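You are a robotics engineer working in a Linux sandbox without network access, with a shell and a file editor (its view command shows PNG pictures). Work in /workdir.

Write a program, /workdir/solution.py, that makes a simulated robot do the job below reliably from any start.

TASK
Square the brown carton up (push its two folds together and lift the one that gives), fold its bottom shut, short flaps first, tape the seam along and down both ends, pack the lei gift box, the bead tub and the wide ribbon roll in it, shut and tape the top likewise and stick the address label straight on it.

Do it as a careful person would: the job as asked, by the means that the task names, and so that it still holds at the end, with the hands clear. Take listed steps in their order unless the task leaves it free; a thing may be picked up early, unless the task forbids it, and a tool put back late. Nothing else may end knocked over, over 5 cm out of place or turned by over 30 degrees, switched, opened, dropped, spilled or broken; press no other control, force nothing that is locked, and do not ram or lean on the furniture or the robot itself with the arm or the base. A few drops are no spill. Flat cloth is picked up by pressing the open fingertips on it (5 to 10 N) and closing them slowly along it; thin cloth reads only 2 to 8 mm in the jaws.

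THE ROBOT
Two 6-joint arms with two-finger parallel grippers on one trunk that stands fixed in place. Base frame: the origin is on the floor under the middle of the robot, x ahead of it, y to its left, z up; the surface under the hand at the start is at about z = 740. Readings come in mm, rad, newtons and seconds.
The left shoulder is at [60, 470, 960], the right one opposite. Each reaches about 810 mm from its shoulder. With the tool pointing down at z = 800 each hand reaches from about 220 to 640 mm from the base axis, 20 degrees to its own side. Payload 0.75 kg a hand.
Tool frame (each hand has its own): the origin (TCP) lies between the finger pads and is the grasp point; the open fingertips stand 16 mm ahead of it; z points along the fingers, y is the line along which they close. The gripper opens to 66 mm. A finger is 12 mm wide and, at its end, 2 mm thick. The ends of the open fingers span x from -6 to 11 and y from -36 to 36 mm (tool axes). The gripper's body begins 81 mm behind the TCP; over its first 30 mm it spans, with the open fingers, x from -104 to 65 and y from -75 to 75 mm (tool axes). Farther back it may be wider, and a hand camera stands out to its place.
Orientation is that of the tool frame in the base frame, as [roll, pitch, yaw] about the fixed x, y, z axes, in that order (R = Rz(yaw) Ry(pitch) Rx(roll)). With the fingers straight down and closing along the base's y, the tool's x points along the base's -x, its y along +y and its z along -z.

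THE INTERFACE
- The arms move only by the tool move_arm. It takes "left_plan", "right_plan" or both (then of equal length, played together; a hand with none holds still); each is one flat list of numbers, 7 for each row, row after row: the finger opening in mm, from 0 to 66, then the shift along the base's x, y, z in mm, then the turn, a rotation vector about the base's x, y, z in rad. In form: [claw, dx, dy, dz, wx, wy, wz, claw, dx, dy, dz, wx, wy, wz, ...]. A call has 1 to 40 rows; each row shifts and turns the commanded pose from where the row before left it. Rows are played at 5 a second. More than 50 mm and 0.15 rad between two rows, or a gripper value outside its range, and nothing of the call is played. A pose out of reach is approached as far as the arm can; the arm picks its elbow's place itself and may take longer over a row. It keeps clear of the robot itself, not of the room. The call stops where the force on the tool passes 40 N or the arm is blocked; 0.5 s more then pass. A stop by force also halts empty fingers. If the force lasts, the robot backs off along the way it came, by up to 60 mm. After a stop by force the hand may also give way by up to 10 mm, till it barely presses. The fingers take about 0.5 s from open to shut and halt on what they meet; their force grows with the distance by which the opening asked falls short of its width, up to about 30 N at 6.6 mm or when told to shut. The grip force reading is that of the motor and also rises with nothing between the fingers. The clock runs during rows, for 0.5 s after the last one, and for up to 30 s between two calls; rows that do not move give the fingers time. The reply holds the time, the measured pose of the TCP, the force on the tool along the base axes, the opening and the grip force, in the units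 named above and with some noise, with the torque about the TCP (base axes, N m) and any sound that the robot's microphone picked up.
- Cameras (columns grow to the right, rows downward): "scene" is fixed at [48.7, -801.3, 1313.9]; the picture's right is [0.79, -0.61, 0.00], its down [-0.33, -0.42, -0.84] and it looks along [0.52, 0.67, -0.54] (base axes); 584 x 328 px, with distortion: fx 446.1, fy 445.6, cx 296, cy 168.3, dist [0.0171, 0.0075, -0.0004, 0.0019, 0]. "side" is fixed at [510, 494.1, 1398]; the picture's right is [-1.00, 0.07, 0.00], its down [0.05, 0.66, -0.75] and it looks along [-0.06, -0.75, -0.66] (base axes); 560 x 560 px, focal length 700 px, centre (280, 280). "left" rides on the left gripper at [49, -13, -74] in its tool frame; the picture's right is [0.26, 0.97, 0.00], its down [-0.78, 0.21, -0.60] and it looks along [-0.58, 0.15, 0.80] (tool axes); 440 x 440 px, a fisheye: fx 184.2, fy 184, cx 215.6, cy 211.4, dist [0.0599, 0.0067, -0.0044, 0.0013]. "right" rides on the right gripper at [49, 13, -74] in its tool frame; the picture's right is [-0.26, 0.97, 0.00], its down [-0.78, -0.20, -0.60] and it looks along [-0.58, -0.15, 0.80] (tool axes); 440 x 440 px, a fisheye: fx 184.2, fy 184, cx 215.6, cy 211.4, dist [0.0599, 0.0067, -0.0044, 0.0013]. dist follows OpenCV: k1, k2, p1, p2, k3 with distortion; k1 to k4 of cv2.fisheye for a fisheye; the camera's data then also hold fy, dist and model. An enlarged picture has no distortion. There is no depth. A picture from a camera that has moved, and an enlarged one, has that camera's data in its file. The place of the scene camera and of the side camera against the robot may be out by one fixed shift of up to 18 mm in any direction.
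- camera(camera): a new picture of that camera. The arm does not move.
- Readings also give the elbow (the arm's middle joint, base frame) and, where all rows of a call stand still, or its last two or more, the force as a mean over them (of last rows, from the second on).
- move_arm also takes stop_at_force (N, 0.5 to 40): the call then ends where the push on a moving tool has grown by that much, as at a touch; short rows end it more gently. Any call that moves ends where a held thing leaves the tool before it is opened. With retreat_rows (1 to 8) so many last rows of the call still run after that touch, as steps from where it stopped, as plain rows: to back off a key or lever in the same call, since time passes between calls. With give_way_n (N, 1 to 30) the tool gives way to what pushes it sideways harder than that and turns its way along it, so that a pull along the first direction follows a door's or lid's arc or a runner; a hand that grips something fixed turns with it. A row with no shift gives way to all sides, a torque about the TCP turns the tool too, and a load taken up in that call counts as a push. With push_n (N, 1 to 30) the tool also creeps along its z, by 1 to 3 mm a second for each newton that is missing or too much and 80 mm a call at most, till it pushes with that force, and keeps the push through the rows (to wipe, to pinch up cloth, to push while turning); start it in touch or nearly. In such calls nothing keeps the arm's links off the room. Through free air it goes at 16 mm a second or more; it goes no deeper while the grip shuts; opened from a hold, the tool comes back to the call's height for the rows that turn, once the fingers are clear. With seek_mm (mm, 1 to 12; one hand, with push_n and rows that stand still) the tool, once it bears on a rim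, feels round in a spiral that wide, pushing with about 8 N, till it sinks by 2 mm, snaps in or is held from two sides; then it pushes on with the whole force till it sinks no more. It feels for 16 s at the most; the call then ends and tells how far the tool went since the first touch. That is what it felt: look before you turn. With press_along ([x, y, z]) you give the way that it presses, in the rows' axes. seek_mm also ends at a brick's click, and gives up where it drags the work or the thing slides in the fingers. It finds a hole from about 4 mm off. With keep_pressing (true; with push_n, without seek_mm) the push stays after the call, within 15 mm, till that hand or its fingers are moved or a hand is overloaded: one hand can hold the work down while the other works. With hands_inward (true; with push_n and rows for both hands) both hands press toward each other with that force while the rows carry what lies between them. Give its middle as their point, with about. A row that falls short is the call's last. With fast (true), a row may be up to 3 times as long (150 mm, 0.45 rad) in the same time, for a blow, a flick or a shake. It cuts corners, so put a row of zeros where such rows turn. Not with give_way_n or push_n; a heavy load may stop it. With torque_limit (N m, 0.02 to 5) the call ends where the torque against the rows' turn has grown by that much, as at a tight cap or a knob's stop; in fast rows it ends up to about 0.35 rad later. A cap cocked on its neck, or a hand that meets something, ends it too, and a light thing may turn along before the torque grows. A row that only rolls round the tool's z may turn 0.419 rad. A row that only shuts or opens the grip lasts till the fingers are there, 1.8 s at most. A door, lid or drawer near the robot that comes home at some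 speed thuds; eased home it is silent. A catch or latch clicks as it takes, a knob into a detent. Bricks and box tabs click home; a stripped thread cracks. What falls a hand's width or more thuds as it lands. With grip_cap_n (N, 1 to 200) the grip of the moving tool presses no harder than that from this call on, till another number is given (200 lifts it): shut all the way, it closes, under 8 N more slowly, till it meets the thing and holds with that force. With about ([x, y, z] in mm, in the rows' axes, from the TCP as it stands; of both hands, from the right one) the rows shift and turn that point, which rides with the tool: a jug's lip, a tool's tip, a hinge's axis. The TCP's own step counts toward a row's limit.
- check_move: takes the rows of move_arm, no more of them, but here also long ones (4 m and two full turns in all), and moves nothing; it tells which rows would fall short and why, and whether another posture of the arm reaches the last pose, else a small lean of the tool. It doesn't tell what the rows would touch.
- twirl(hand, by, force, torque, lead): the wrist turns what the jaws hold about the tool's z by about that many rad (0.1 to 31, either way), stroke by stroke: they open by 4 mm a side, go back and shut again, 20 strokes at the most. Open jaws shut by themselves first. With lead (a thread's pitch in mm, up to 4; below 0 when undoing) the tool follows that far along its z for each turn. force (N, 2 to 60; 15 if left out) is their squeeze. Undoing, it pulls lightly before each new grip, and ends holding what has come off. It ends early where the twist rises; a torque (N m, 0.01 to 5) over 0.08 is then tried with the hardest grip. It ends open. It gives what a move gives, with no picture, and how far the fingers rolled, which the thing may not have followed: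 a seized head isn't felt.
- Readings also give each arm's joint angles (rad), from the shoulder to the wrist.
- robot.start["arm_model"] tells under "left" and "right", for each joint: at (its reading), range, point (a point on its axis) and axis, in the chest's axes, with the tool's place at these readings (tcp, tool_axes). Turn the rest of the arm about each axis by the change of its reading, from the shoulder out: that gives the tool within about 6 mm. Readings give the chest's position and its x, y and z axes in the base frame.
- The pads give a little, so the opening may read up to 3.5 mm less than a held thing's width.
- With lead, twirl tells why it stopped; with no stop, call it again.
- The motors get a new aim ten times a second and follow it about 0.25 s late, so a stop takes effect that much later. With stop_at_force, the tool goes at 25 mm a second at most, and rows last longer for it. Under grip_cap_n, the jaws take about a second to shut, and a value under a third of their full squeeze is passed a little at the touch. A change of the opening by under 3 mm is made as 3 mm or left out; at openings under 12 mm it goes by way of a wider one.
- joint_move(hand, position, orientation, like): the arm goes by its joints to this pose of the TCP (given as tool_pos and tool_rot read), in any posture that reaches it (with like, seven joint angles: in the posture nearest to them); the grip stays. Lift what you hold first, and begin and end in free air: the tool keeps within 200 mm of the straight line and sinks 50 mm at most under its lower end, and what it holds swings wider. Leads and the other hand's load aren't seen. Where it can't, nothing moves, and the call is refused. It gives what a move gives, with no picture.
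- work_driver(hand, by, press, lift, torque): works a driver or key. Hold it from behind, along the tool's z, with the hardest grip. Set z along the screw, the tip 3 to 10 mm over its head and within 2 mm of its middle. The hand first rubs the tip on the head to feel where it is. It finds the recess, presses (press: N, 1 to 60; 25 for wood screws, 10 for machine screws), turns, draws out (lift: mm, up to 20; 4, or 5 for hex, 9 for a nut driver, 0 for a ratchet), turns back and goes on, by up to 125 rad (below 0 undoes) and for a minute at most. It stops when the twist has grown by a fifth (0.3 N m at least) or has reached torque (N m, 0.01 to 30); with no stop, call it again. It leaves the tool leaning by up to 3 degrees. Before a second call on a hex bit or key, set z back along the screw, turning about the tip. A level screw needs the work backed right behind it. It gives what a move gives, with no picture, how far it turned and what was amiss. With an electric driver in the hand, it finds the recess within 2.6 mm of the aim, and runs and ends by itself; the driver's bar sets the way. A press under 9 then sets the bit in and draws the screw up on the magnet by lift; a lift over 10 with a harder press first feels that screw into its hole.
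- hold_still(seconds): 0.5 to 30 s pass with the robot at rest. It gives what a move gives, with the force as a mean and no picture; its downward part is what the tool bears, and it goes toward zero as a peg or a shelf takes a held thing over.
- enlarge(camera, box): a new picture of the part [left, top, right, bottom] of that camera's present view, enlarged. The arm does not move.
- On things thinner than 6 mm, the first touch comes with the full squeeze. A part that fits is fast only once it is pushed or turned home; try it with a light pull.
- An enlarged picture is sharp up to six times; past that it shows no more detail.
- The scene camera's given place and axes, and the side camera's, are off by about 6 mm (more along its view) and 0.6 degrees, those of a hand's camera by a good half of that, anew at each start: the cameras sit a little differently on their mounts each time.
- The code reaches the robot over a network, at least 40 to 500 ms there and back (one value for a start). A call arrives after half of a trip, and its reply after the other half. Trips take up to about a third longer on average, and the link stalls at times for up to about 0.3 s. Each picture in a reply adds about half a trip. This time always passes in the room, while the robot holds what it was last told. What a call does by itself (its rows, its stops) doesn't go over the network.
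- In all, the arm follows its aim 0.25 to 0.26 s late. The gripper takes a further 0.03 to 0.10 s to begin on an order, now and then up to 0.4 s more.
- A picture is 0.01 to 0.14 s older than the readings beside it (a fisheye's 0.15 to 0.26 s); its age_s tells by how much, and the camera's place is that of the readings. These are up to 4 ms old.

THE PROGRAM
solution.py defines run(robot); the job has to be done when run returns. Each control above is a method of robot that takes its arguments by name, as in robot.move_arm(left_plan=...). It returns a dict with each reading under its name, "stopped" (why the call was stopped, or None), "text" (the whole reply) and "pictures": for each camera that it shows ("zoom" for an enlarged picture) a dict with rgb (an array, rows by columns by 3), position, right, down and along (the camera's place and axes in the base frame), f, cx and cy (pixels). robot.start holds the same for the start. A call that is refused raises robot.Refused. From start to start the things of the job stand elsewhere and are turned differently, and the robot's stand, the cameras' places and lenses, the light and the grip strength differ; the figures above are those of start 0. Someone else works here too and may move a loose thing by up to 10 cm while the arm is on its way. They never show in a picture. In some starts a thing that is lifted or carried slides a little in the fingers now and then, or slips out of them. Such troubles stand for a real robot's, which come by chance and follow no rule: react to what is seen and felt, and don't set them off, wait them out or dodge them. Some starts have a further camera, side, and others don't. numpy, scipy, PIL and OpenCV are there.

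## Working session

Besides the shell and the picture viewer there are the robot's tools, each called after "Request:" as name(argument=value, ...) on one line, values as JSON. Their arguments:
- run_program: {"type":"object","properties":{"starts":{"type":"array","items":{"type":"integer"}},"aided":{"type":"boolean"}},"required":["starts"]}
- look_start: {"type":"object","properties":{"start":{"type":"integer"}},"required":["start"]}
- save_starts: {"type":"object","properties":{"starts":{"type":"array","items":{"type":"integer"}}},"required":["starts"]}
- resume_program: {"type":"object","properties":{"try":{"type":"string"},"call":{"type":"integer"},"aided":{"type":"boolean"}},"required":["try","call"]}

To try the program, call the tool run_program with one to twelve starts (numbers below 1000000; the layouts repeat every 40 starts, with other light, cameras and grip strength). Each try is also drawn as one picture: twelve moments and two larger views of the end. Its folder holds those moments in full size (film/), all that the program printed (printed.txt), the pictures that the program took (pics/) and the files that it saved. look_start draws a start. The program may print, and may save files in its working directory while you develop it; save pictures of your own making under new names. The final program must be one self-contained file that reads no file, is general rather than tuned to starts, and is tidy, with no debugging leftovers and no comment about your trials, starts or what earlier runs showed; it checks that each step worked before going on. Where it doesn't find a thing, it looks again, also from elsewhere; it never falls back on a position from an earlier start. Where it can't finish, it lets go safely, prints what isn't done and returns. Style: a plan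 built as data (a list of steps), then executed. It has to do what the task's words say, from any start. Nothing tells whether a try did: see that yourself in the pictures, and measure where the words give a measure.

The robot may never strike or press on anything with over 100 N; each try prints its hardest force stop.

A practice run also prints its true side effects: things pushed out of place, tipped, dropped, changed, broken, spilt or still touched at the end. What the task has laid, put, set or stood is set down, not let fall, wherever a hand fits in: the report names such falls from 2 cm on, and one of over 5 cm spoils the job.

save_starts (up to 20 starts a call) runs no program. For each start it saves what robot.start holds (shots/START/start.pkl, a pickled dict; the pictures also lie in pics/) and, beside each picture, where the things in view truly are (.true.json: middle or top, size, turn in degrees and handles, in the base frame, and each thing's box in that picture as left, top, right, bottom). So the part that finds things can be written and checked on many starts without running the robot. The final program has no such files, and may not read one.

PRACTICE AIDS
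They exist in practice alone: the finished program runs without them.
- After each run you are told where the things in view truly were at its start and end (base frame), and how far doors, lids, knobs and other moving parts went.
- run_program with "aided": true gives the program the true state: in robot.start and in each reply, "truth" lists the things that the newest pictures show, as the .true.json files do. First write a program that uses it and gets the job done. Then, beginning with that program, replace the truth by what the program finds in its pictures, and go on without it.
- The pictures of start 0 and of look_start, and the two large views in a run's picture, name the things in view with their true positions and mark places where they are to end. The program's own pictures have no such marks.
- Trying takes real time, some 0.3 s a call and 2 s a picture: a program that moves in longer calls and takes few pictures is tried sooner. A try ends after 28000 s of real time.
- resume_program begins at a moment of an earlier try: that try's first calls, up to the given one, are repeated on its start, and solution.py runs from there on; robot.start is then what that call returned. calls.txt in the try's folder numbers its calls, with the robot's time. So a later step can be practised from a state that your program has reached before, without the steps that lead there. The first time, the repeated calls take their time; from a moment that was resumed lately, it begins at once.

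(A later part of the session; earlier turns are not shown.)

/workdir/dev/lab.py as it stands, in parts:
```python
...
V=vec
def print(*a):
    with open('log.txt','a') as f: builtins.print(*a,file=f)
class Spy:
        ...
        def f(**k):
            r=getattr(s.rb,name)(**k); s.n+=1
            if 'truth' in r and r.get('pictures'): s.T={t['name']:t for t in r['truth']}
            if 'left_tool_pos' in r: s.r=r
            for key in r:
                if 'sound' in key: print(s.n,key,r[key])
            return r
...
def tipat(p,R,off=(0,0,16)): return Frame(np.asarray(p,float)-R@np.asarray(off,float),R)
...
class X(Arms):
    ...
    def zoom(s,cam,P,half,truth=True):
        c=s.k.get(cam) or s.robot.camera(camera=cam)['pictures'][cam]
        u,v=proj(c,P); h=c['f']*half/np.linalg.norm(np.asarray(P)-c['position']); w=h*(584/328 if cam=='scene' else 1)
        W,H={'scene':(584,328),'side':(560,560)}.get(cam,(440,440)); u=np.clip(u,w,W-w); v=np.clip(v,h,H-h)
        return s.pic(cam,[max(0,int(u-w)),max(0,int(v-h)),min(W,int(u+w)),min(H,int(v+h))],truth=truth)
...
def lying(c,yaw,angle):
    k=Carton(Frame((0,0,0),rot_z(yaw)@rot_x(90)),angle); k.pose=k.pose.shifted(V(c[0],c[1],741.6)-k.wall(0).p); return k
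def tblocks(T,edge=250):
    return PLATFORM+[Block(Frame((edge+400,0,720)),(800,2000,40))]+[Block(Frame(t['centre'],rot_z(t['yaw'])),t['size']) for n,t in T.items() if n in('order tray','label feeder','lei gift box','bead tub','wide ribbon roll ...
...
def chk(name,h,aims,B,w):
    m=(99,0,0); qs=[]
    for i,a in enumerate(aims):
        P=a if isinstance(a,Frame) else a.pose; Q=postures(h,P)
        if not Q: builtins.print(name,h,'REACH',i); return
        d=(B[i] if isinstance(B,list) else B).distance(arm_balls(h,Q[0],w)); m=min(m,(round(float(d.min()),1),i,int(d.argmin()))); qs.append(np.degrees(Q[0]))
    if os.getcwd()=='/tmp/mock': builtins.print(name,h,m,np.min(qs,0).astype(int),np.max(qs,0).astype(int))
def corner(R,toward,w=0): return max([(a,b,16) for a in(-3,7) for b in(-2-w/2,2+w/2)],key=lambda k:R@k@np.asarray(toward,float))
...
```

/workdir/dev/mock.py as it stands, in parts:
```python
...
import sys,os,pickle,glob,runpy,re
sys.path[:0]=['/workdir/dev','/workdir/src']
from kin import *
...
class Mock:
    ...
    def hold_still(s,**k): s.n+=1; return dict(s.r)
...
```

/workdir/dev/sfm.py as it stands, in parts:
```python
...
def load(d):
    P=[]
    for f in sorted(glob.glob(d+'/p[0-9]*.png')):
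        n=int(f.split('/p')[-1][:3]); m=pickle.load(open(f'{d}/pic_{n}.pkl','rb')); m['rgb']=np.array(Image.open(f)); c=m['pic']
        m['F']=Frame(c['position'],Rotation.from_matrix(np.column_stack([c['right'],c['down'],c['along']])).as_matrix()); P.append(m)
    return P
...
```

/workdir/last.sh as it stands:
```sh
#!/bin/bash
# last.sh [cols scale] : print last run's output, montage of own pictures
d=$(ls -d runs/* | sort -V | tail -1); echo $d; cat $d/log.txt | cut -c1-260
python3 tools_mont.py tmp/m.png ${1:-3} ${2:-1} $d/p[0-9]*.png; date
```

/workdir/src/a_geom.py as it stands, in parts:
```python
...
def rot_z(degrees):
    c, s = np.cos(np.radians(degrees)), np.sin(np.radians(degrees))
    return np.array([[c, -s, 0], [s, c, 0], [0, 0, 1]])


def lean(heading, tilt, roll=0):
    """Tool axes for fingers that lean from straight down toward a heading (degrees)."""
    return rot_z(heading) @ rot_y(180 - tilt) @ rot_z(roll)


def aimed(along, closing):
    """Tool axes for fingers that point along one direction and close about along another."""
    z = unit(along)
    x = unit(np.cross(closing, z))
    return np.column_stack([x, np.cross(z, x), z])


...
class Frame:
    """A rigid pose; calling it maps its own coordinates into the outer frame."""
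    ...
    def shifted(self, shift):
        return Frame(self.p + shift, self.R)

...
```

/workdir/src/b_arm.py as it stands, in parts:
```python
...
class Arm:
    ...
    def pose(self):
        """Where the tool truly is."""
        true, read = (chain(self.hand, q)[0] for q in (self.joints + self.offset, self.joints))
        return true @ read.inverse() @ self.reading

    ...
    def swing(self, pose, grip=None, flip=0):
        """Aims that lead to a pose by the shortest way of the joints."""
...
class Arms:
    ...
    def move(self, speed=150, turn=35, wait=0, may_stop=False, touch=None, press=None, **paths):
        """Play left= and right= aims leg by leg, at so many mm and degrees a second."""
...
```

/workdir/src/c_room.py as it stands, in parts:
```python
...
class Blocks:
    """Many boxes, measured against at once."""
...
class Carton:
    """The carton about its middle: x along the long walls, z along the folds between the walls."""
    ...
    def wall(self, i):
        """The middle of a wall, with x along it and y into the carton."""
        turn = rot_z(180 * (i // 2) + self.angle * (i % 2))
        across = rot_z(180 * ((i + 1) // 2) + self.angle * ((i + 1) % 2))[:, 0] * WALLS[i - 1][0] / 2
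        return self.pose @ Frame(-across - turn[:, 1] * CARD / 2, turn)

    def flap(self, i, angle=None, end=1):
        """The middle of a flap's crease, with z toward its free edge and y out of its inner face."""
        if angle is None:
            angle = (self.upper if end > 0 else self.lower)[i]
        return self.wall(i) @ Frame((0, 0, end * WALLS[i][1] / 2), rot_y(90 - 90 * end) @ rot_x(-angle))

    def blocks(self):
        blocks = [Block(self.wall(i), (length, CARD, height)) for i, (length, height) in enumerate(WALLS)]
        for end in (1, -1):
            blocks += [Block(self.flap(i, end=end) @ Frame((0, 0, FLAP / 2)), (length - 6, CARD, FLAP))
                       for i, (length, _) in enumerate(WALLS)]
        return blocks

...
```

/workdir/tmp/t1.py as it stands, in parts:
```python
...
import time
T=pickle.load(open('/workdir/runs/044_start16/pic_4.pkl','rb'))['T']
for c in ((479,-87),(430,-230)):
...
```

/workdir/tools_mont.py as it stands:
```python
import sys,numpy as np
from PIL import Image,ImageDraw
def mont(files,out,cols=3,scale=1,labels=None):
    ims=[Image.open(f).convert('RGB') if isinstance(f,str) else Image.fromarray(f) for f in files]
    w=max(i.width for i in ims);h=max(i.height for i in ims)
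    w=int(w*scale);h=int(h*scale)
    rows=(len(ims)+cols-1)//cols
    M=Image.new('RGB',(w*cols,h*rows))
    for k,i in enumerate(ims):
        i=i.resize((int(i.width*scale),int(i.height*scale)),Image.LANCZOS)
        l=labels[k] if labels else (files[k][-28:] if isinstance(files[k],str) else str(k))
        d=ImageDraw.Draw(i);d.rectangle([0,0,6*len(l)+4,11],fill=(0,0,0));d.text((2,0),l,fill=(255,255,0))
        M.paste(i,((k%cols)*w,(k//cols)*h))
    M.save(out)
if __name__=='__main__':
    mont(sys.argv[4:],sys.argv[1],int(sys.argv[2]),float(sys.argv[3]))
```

```bash
cd /workdir
cat > solution.py <<'E'
import sys; sys.path.insert(0,'/workdir/dev')
from lab import *
@guarded
def run(robot):
    x=X(robot,('055_start16',86)); L=x['left']; R=x['right']; x.quiet=True
    TB=tblocks(pickle.load(open('/workdir/runs/044_start16/pic_4.pkl','rb'))['T'])
    def look(): print('L',L.pose.p-L.aim.pose.p,L.force,'R',R.pose.p-R.aim.pose.p,R.force); x.zoom('side',(430,-110,880),220)
    k=lying((482,-92),-92,90); ax=k.pose.R[:,0]; TIP=(2,0,16); SIDES=(('left',3),('right',1))
    def clamp(k,a=0,out=0,F=0):
        r={}
        for h,i in SIDES:
            W=k.wall(i); n=k.pose.R[:,0]*(1 if i==3 else -1); z=n*np.cos(np.radians(a))-k.pose.R[:,1]*np.sin(np.radians(a))
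            r[h]=Aim(tipat(W(0,-1.6,0)-n*(out+5*abs(np.sin(np.radians(a))))+25*k.pose.R[:,1],aimed(z,k.pose.R[:,2]*(-1 if i==3 else 1)),TIP),60,n*F)
        return r
    ks=[replace(k,pose=Frame(V(482-62*u,-92-30*u,z),rot(-ax*np.pi/2*u)@k.pose.R)) for u,z in [(u,905) for u in np.linspace(0,1,10)]+[(1,880),(1,867)]]
    P=[clamp(kk,0,0,7) for kk in ks]
    for h in HANDS: chk('turn',h,[p[h] for p in P],[Blocks(TB+kk.blocks()) for kk in ks],60)
    x.move(**{h:[p[h] for p in P[:-1]] for h in HANDS},speed=80,turn=30); look()
    x.move(**P[-1],speed=30); k=ks[-1]; x.move(**clamp(k)); x.move(**clamp(k,0,25),speed=50); look(); x.k['k']=k; print([k.wall(i).p for i in range(4)])
    def short(a,F=0,r=38):
        o={}
        for h,i in SIDES:
            W=k.wall(i); f=k.flap(i,a); t=np.radians(np.interp(a,[0,130],[45,22])); Rr=aimed(W.R@V(0,np.sin(t),-np.cos(t)),W.R[:,1]*(-1 if h=='left' else 1))
            o[h]=Aim(tipat(f(0,-1.6,r),Rr,corner(Rr,f.R[:,1])*V(0,1,1)+(2,0,0)),0,F*f.R[:,1])
        return o
    def sweep(A,F): return {h:[short(a,F,np.interp(a,[0,130],[62,38]))[h] for a in A] for h in HANDS}
    A=np.linspace(-10,130,15); S=sweep(A,0)
    for h in HANDS: chk('short',h,S[h],[Blocks(TB+replace(k,upper=(0,a,0,a)).blocks()) for a in A],0)
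    x.move(**{h:x[h].swing(S[h][0].pose.shifted(V(0,30*s,0)),0)+[S[h][0]] for h,s in (('left',1),('right',-1))}); look()
    for a,b in ((0,30),(40,90),(100,130)): x.move(**sweep(range(a,b+1,10),2),speed=40,wait=2); look()
    x.robot.hold_still(seconds=8); look()
    x.move(**sweep(range(120,19,-10),0),speed=60); look()
E
python3 dev/mock.py 16
```

```text
turn left (3.8, 0, 1) [ -33   46   82 -114   68   48] [ -28   53   86 -107   69  132]
turn right (3.8, 0, 0) [   2   35  104   94   84 -141] [  6  43 113  96  87 -60]
short left (-7.9, 14, 54) [-49  28  43 -43  53 -44] [-40  49  75 -15  70 -18]
short right (-7.9, 14, 56) [ 11   5 102  24  52  -9] [ 27  15 109  50  63  16]
mock ok
```

Request:
resume_program(try="055_start16", call=86, aided=true)

```text
start 16: the program ran to its end; ended at 295 s after 18 calls; force stops 0; side effects: none; picture: runs/056_start16/film.png
truly, at the start (base frame, mm): brown carton middle [479.0, -87.0, 742.0], turned -92.0 degrees; lei gift box middle [495.0, 193.0, 763.0], turned -97.0 degrees; brown carton inside top [434.0, -86.0, 818.0], turned -92.0 degrees; bead tub middle [427.0, 246.0, 767.0], turned -99.0 degrees; wide ribbon roll middle [414.0, 165.0, 764.0], turned -109.0 degrees; address label middle [626.0, 151.0, 815.0], turned -99.0 degrees; order tray middle [455.0, 199.0, 746.0], turned -99.0 degrees; brown carton front bottom flap middle [390.0, -84.0, 742.0], turned to 0.0 degrees (shut 90.0, open 0.0); brown carton back bottom flap middle [386.0, -234.0, 751.0], turned to 0.0 degrees (shut 90.0, open 0.0); brown carton left bottom flap middle [395.0, -49.0, 748.0], turned to 0.0 degrees (shut 90.0, open 0.0); brown carton right bottom flap middle [388.0, -269.0, 744.0], turned to -0.0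 degrees (shut 90.0, open 0.0); brown carton back wall middle [474.0, -237.0, 751.0], turned to 178.0 degrees (shut 90.0, open 0.0); brown carton left wall middle [480.0, -52.0, 748.0], turned to 2.0 degrees (shut 90.0, open 0.0); brown carton right wall middle [473.0, -272.0, 744.0], turned to 2.0 degrees (shut 90.0, open 0.0); label feeder middle [651.0, 146.0, 777.0], turned -99.0 degrees; brown carton left top flap middle [565.0, -54.0, 748.0], turned to 0.0 degrees (shut 90.0, open 0.0)
truly, at the end (base frame, mm): brown carton middle [340.0, -121.0, 866.0], turned -93.0 degrees; lei gift box middle [495.0, 193.0, 763.0], turned -97.0 degrees; brown carton inside top [417.0, -125.0, 911.0], turned -93.0 degrees; bead tub middle [427.0, 246.0, 767.0], turned -99.0 degrees; wide ribbon roll middle [414.0, 165.0, 764.0], turned -109.0 degrees; address label middle [626.0, 151.0, 815.0], turned -99.0 degrees; brown carton right bottom flap middle [413.0, -200.0, 925.0], turned to 72.5 degrees (shut 90.0, open 0.0); brown carton left bottom flap middle [421.0, -50.0, 924.0], turned to 73.1 degrees (shut 90.0, open 0.0); brown carton left wall middle [423.0, -13.0, 866.0], turned to 90.1 degrees (shut 90.0, open 0.0); brown carton right wall middle [411.0, -236.0, 866.0], turned to 90.1 degrees (shut 90.0, open 0.0); brown carton back bottom flap middle [495.0, -129.0, 955.0], turned to -1.1 degrees (shut 90.0, open 0.0); brown carton front bottom flap middle [340.0, -121.0, 955.0], turned to 0.0 degrees (shut 90.0, open 0.0); brown carton back wall middle [494.0, -129.0, 866.0], turned to 89.9 degrees (shut 90.0, open 0.0); brown carton left top flap middle [423.0, -13.0, 782.0], turned to -0.0 degrees (shut 90.0, open 0.0); brown carton right top flap middle [411.0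, -236.0, 782.0], turned to -0.1 degrees (shut 90.0, open 0.0); brown carton back top flap middle [494.0, -129.0, 778.0], turned to 0.4 degrees (shut 90.0, open 0.0)
truly, parts that move: brown carton front bottom flap turns from 90 (shut) to 0 (open) degrees: 0 at the start, 0 to 0 on the way, 0 at the end; brown carton back bottom flap turns from 90 (shut) to 0 (open) degrees: 0 at the start, -1.2 to 0 on the way, -1.1 at the end; brown carton left bottom flap turns from 90 (shut) to 0 (open) degrees: 0 at the start, 0 to 122.9 on the way, 73.1 at the end; brown carton right bottom flap turns from 90 (shut) to 0 (open) degrees: -0 at the start, -0 to 121.5 on the way, 72.5 at the end; brown carton back wall turns from 90 (shut) to 0 (open) degrees: 178 at the start, 88 to 178 on the way, 89.9 at the end; brown carton left wall turns from 90 (shut) to 0 (open) degrees: 2 at the start, 2 to 92 on the way, 90.1 at the end; brown carton right wall turns from 90 (shut) to 0 (open) degrees: 2 at the start, 2 to 92 on the way, 90.1 at the end; brown carton left top flap turns from 90 (shut) to 0 (open) degrees: 0 at the start, 0 to 0 on the way, -0 at the end
```

```bash
cd /workdir && ./last.sh 4 0.55
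```

```text
runs/056_start16
L [2.3 3.9 1.2] [-2.8 11.4  1.7] R [-2.3 -0.6  1.6] [-2.7 -8.3  0.7]
88 TRUTH wl=92 wr=92 carton[341, -119, 873] y-94 t88
L [-2.7 -1.5  0.1] [ 3.1 -2.2 -2.5] R [ 0.2 -0.8  0.4] [ 2.2  0.6 -1.4]
92 TRUTH wl=91.4 wr=91.4 carton[344, -120, 866] y-94 t90
[array([ 343.4, -119.3,  867. ]), array([ 416.1, -233.5,  867. ]), array([ 496.6, -124.7,  867. ]), array([423.9, -10.5, 867. ])]
L [-0.6  0.5 -0.6] [-3.1  2.8 -0.1] R [ 0.8 -0.6  1. ] [-2.3 -1.3  0. ]
94 TRUTH wl=91.4 wr=91.4 carton[344, -120, 866] y-94 t90
L [10.1  9.3 -1.3] [-3.8  8.7  0.9] R [ 4.  -7.3  1.1] [-3.2 -5.9  1.4]
96 TRUTH Bl=22.2 Br=25.3 wl=91.1 wr=91.1 carton[343, -121, 866] y-94 t90
L [3.3 1.4 3.3] [-3.   2.4  3.3] R [0.5 2.5 5. ] [-2.5  0.1  4.2]
98 TRUTH Bl=84.3 Br=85.2 wl=90.7 wr=90.7 carton[338, -121, 866] y-93 t90
L [-0.1 -2.1  4.5] [-0.1 -2.8  3.5] R [0.  3.3 4.4] [-0.8  2.4  3.1]
100 TRUTH Bl=119 Br=120 wl=90.3 wr=90.3 carton[338, -121, 866] y-93 t90
L [-0.1 -2.1  4.5] [-0.1 -2.8  3.5] R [0.  3.3 4.4] [-0.8  2.4  3.1]
102 TRUTH Bl=123 Br=122 wl=90.3 wr=90.3 carton[338, -121, 866] y-93 t90
L [2.1 0.  0.5] [ 5.7 -4.4  0.1] R [ 1.3 -0.9  2.5] [ 2.8  1.3 -0.4]
104 TRUTH Bl=73.1 Br=72.5 wl=90.1 wr=90.1 carton[340, -121, 866] y-93 t90
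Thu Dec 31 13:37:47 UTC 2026
```

View /workdir/tmp/m.png

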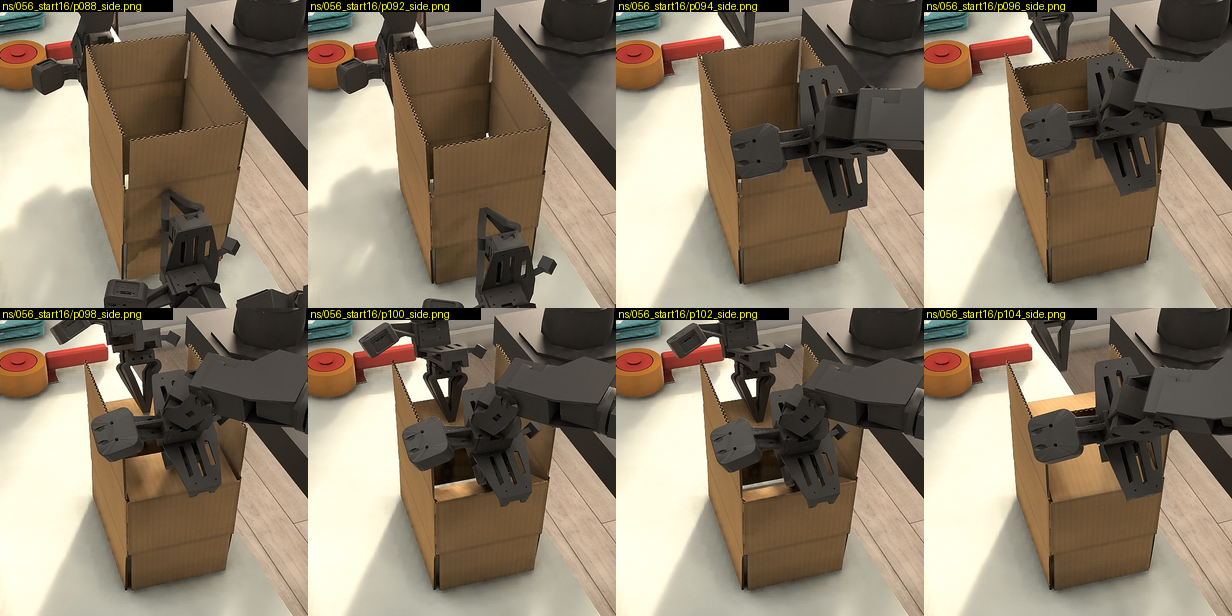

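```bash
cd /workdir
cat > solution.py <<'E'
import sys; sys.path.insert(0,'/workdir/dev')
from lab import *
@guarded
def run(robot):
    x=X(robot,('056_start16',104)); L=x['left']; R=x['right']; x.quiet=True
    TB=tblocks(pickle.load(open('/workdir/runs/044_start16/pic_4.pkl','rb'))['T'])
    def look(): print('L',L.pose.p-L.aim.pose.p,L.force,'R',R.pose.p-R.aim.pose.p,R.force); x.zoom('side',(430,-110,880),220)
    k=Carton(Frame((420,-122,866.5),rot_z(-93))); SIDES=(('left',3),('right',1)); x.k['k']=k
    def short(a,F=0,r=38):
        o={}
        for h,i in SIDES:
            W=k.wall(i); f=k.flap(i,a); t=np.radians(np.interp(a,[0,130],[45,15])); Rr=aimed(W.R@V(0,np.sin(t),-np.cos(t)),W.R[:,1]*(-1 if h=='left' else 1))
            o[h]=Aim(tipat(f(0,-1.6,r),Rr,corner(Rr,f.R[:,1])*V(0,1,1)+(2,0,0)),0,F*f.R[:,1])
        return o
    def sweep(A,F): return {h:[short(a,F,np.interp(a,[0,130],[62,30]))[h] for a in A] for h in HANDS}
    x.move(**sweep(range(30,141,10),6),speed=50,wait=2); look(); x.robot.hold_still(seconds=8); look()
    x.move(**sweep(range(130,59,-10),0),speed=60); look()
    def long(a,F=0,r=60,d=0):
        o={}
        for h,i,s in (('left',0,1),('right',2,-1)):
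            f=k.flap(i,a); Rr=rot_z(-3)@lean(-90*s,45,0)
            o[h]=Aim(tipat(f(-d,-1.6,r),Rr,(7,0,16)).shifted(-2*np.cos(np.radians(a))*f.R[:,1]),0,F*f.R[:,1])
        return o
    def sw(A,F): return {h:[long(a,F)[h] for a in A] for h in HANDS}
    x.move(**{h:x[h].aim.pose.shifted(V(-20,40*s,70)) for h,s in (('left',1),('right',-1))})
    S=long(-12); x.move(**{h:x[h].swing(S[h].pose.shifted(35*UP),0)+[S[h]] for h in HANDS}); x.move(**long(0),speed=30)
    x.move(**sw(range(0,41,10),5),speed=35); look(); x.move(**sw(range(50,91,10),6),speed=35); look()
    x.move(**long(90,6,d=60),speed=50)
    Rr=rot_z(-3)@lean(-90,45,0)
    x.move(left=[Aim(tipat(k.pose(-60,-16+w*0.4,52),Rr,(7,0,16)),w,(0,0,-8)) for w in (10,20,30,40)],speed=15); x.move(left=Aim(push=(0,0,-14)))
    x.move(right=R.aim.pose.shifted(V(0,-100,80))); look(); x.zoom('scene',(430,-110,880),150)
E
python3 dev/mock.py 16
```

```text
mock ok
```

Request:
resume_program(try="056_start16", call=104, aided=true)

```text
start 16: the program ran to its end; ended at 332 s after 19 calls; force stops 0; side effects: order carton front bottom is still touched; picture: runs/057_start16/film.png
truly, at the start (base frame, mm): brown carton middle [479.0, -87.0, 742.0], turned -92.0 degrees; lei gift box middle [495.0, 193.0, 763.0], turned -97.0 degrees; brown carton inside top [434.0, -86.0, 818.0], turned -92.0 degrees; bead tub middle [427.0, 246.0, 767.0], turned -99.0 degrees; wide ribbon roll middle [414.0, 165.0, 764.0], turned -109.0 degrees; address label middle [626.0, 151.0, 815.0], turned -99.0 degrees; order tray middle [455.0, 199.0, 746.0], turned -99.0 degrees; brown carton front bottom flap middle [390.0, -84.0, 742.0], turned to 0.0 degrees (shut 90.0, open 0.0); brown carton back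 bottom flap middle [386.0, -234.0, 751.0], turned to 0.0 degrees (shut 90.0, open 0.0); brown carton left bottom flap middle [395.0, -49.0, 748.0], turned to 0.0 degrees (shut 90.0, open 0.0); brown carton right bottom flap middle [388.0, -269.0, 744.0], turned to -0.0 degrees (shut 90.0, open 0.0); brown carton back wall middle [474.0, -237.0, 751.0], turned to 178.0 degrees (shut 90.0, open 0.0); brown carton left wall middle [480.0, -52.0, 748.0], turned to 2.0 degrees (shut 90.0, open 0.0); brown carton right wall middle [473.0, -272.0, 744.0], turned to 2.0 degrees (shut 90.0, open 0.0); label feeder middle [651.0, 146.0, 777.0], turned -99.0 degrees; brown carton left top flap middle [565.0, -54.0, 748.0], turned to 0.0 degrees (shut 90.0, open 0.0)
truly, at the end (base frame, mm): brown carton middle [355.0, -106.0, 866.0], turned -106.0 degrees; lei gift box middle [495.0, 193.0, 763.0], turned -97.0 degrees; brown carton inside top [429.0, -127.0, 911.0], turned -106.0 degrees; bead tub middle [427.0, 246.0, 767.0], turned -99.0 degrees; wide ribbon roll middle [414.0, 165.0, 764.0], turned -109.0 degrees; address label middle [626.0, 151.0, 815.0], turned -99.0 degrees; brown carton left bottom flap middle [447.0, -59.0, 913.0], turned to 90.0 degrees (shut 90.0, open 0.0); brown carton front bottom flap middle [392.0, -117.0, 917.0], turned to 90.3 degrees (shut 90.0, open 0.0); brown carton left wall middle [459.0, -23.0, 866.0], turned to 87.5 degrees (shut 90.0, open 0.0); brown carton back bottom flap middle [472.0, -146.0, 940.0], turned to 51.8 degrees (shut 90.0, open 0.0); brown carton right bottom flap middle [409.0, -202.0, 913.0], turned to 90.1 degrees (shut 90.0, open 0.0); brown carton back wall middle [501.0, -155.0, 866.0], turned to 92.5 degrees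 (shut 90.0, open 0.0); brown carton right wall middle [397.0, -238.0, 866.0], turned to 87.5 degrees (shut 90.0, open 0.0); brown carton front top flap middle [351.0, -105.0, 778.0], turned to -6.1 degrees (shut 90.0, open 0.0); brown carton left top flap middle [459.0, -23.0, 781.0], turned to -0.0 degrees (shut 90.0, open 0.0); brown carton back top flap middle [495.0, -153.0, 777.0], turned to 8.3 degrees (shut 90.0, open 0.0)
truly, parts that move: brown carton front bottom flap turns from 90 (shut) to 0 (open) degrees: 0 at the start, 0 to 90.3 on the way, 90.3 at the end; brown carton back bottom flap turns from 90 (shut) to 0 (open) degrees: 0 at the start, -1.1 to 90.3 on the way, 51.8 at the end; brown carton left bottom flap turns from 90 (shut) to 0 (open) degrees: 0 at the start, 0 to 143.6 on the way, 90 at the end; brown carton right bottom flap turns from 90 (shut) to 0 (open) degrees: -0 at the start, -0 to 142.6 on the way, 90.1 at the end; brown carton back wall turns from 90 (shut) to 0 (open) degrees: 178 at the start, 88 to 178 on the way, 92.5 at the end; brown carton left wall turns from 90 (shut) to 0 (open) degrees: 2 at the start, 2 to 92 on the way, 87.5 at the end; brown carton right wall turns from 90 (shut) to 0 (open) degrees: 2 at the start, 2 to 92 on the way, 87.5 at the end; brown carton left top flap turns from 90 (shut) to 0 (open) degrees: 0 at the start, 0 to 0 on the way, -0 at the end
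```

```bash
cd /workdir && ./last.sh 4 0.55
```

```text
runs/057_start16
L [-2.1  3.2 -3.7] [  5.5 -13.1   1.5] R [-1.5 -0.9  0.5] [1.  5.1 2.9]
106 TRUTH Bl=144 Br=140 wl=90 wr=90 carton[341, -119, 866] y-93 t90
L [-2.1  3.2 -3.7] [  5.5 -13.1   1.5] R [-1.5 -0.9  0.5] [1.  5.1 2.9]
108 TRUTH Bl=144 Br=143 wl=90.2 wr=90.2 carton[341, -119, 866] y-93 t90
L [ 1.8 -0.2  0.4] [ 6.7 -6.8  0.3] R [ 1.4 -0.2  2.8] [ 3.6  1.3 -0.1]
110 TRUTH Bl=86.8 Br=86.1 Tb=1.6 wl=89.8 wr=89.8 carton[343, -119, 866] y-93 t90
L [-1.5 -1.3 -0.1] [-8.7  4.5  3.1] R [ 3.6 -5.2  2.8] [8.9 1.6 3.2]
115 TRUTH Bb=37.6 Bf=40.6 Bl=86.7 Br=86.3 wl=90.2 wr=90.2 carton[341, -111, 866] y-101 t90
L [1.8 2.9 0.9] [0.3 1.7 9.6] R [ 2.4 -1.4  3.5] [-1.9 -2.3 14.4]
117 TRUTH Bb=90.3 Bf=90.3 Bl=90 Br=90 wl=89.9 wr=89.9 carton[341, -111, 866] y-101 t90
L [-19.1  -8.2   0.8] [-3.7 -1.1 19.7] R [ 0.6 -1.4  2.1] [ 1.4 -0.3 -1.9]
122 TRUTH Bb=51.8 Bf=90.3 Bl=90 Br=90.1 Tb=8.3 Tf=-6.1 wl=87.5 wr=87.5 carton[355, -106, 866] y-106 t90
123 TRUTH Bb=51.8 Bf=90.3 Bl=90 Br=90.1 Tb=8.3 Tf=-6.1 wl=87.5 wr=87.5 carton[355, -106, 866] y-106 t90
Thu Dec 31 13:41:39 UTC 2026
```

View /workdir/tmp/m.png

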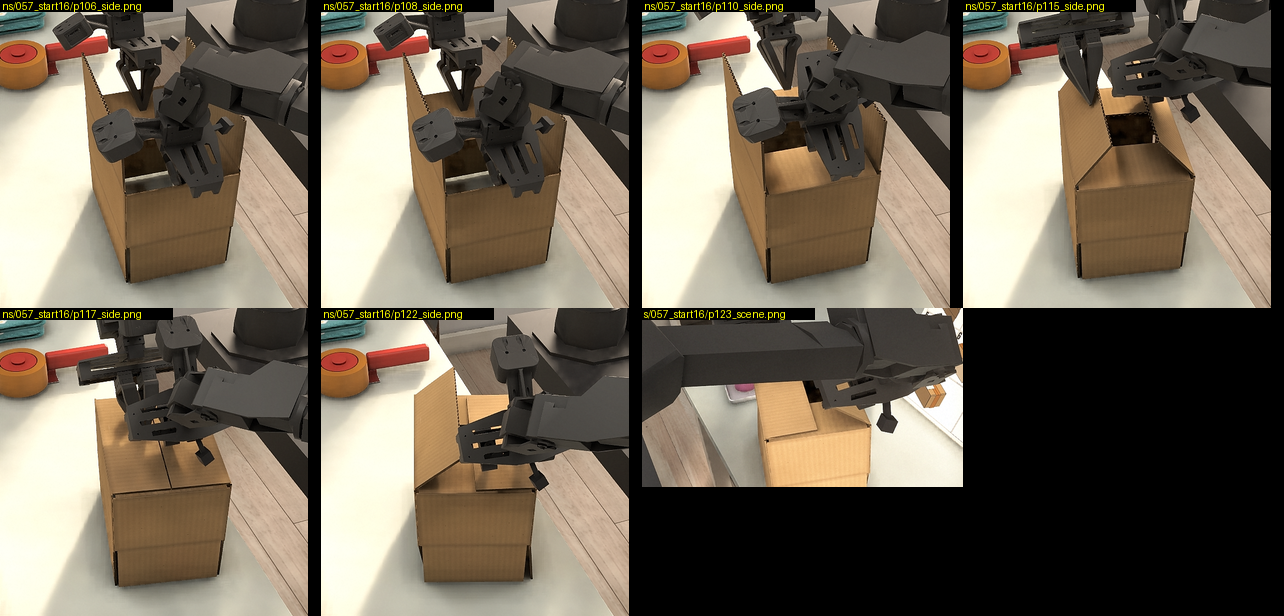

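```bash
cd /workdir && ls runs | tail -8 && wc -l src/* dev/*.py
```

```text
050_start16
051_start16
052_start16
053_start16
054_start16
055_start16
056_start16
057_start16
      0 src/__pycache__
     82 src/a_geom.py
    217 src/b_arm.py
     93 src/c_room.py
     95 dev/exp.py
     14 dev/g.py
     48 dev/kin.py
     97 dev/lab.py
     15 dev/lay.py
     45 dev/mock.py
     58 dev/sfm.py
     41 dev/sfm2.py
     18 dev/top.py
    823 totalwc: src/__pycache__: Is a directory
```

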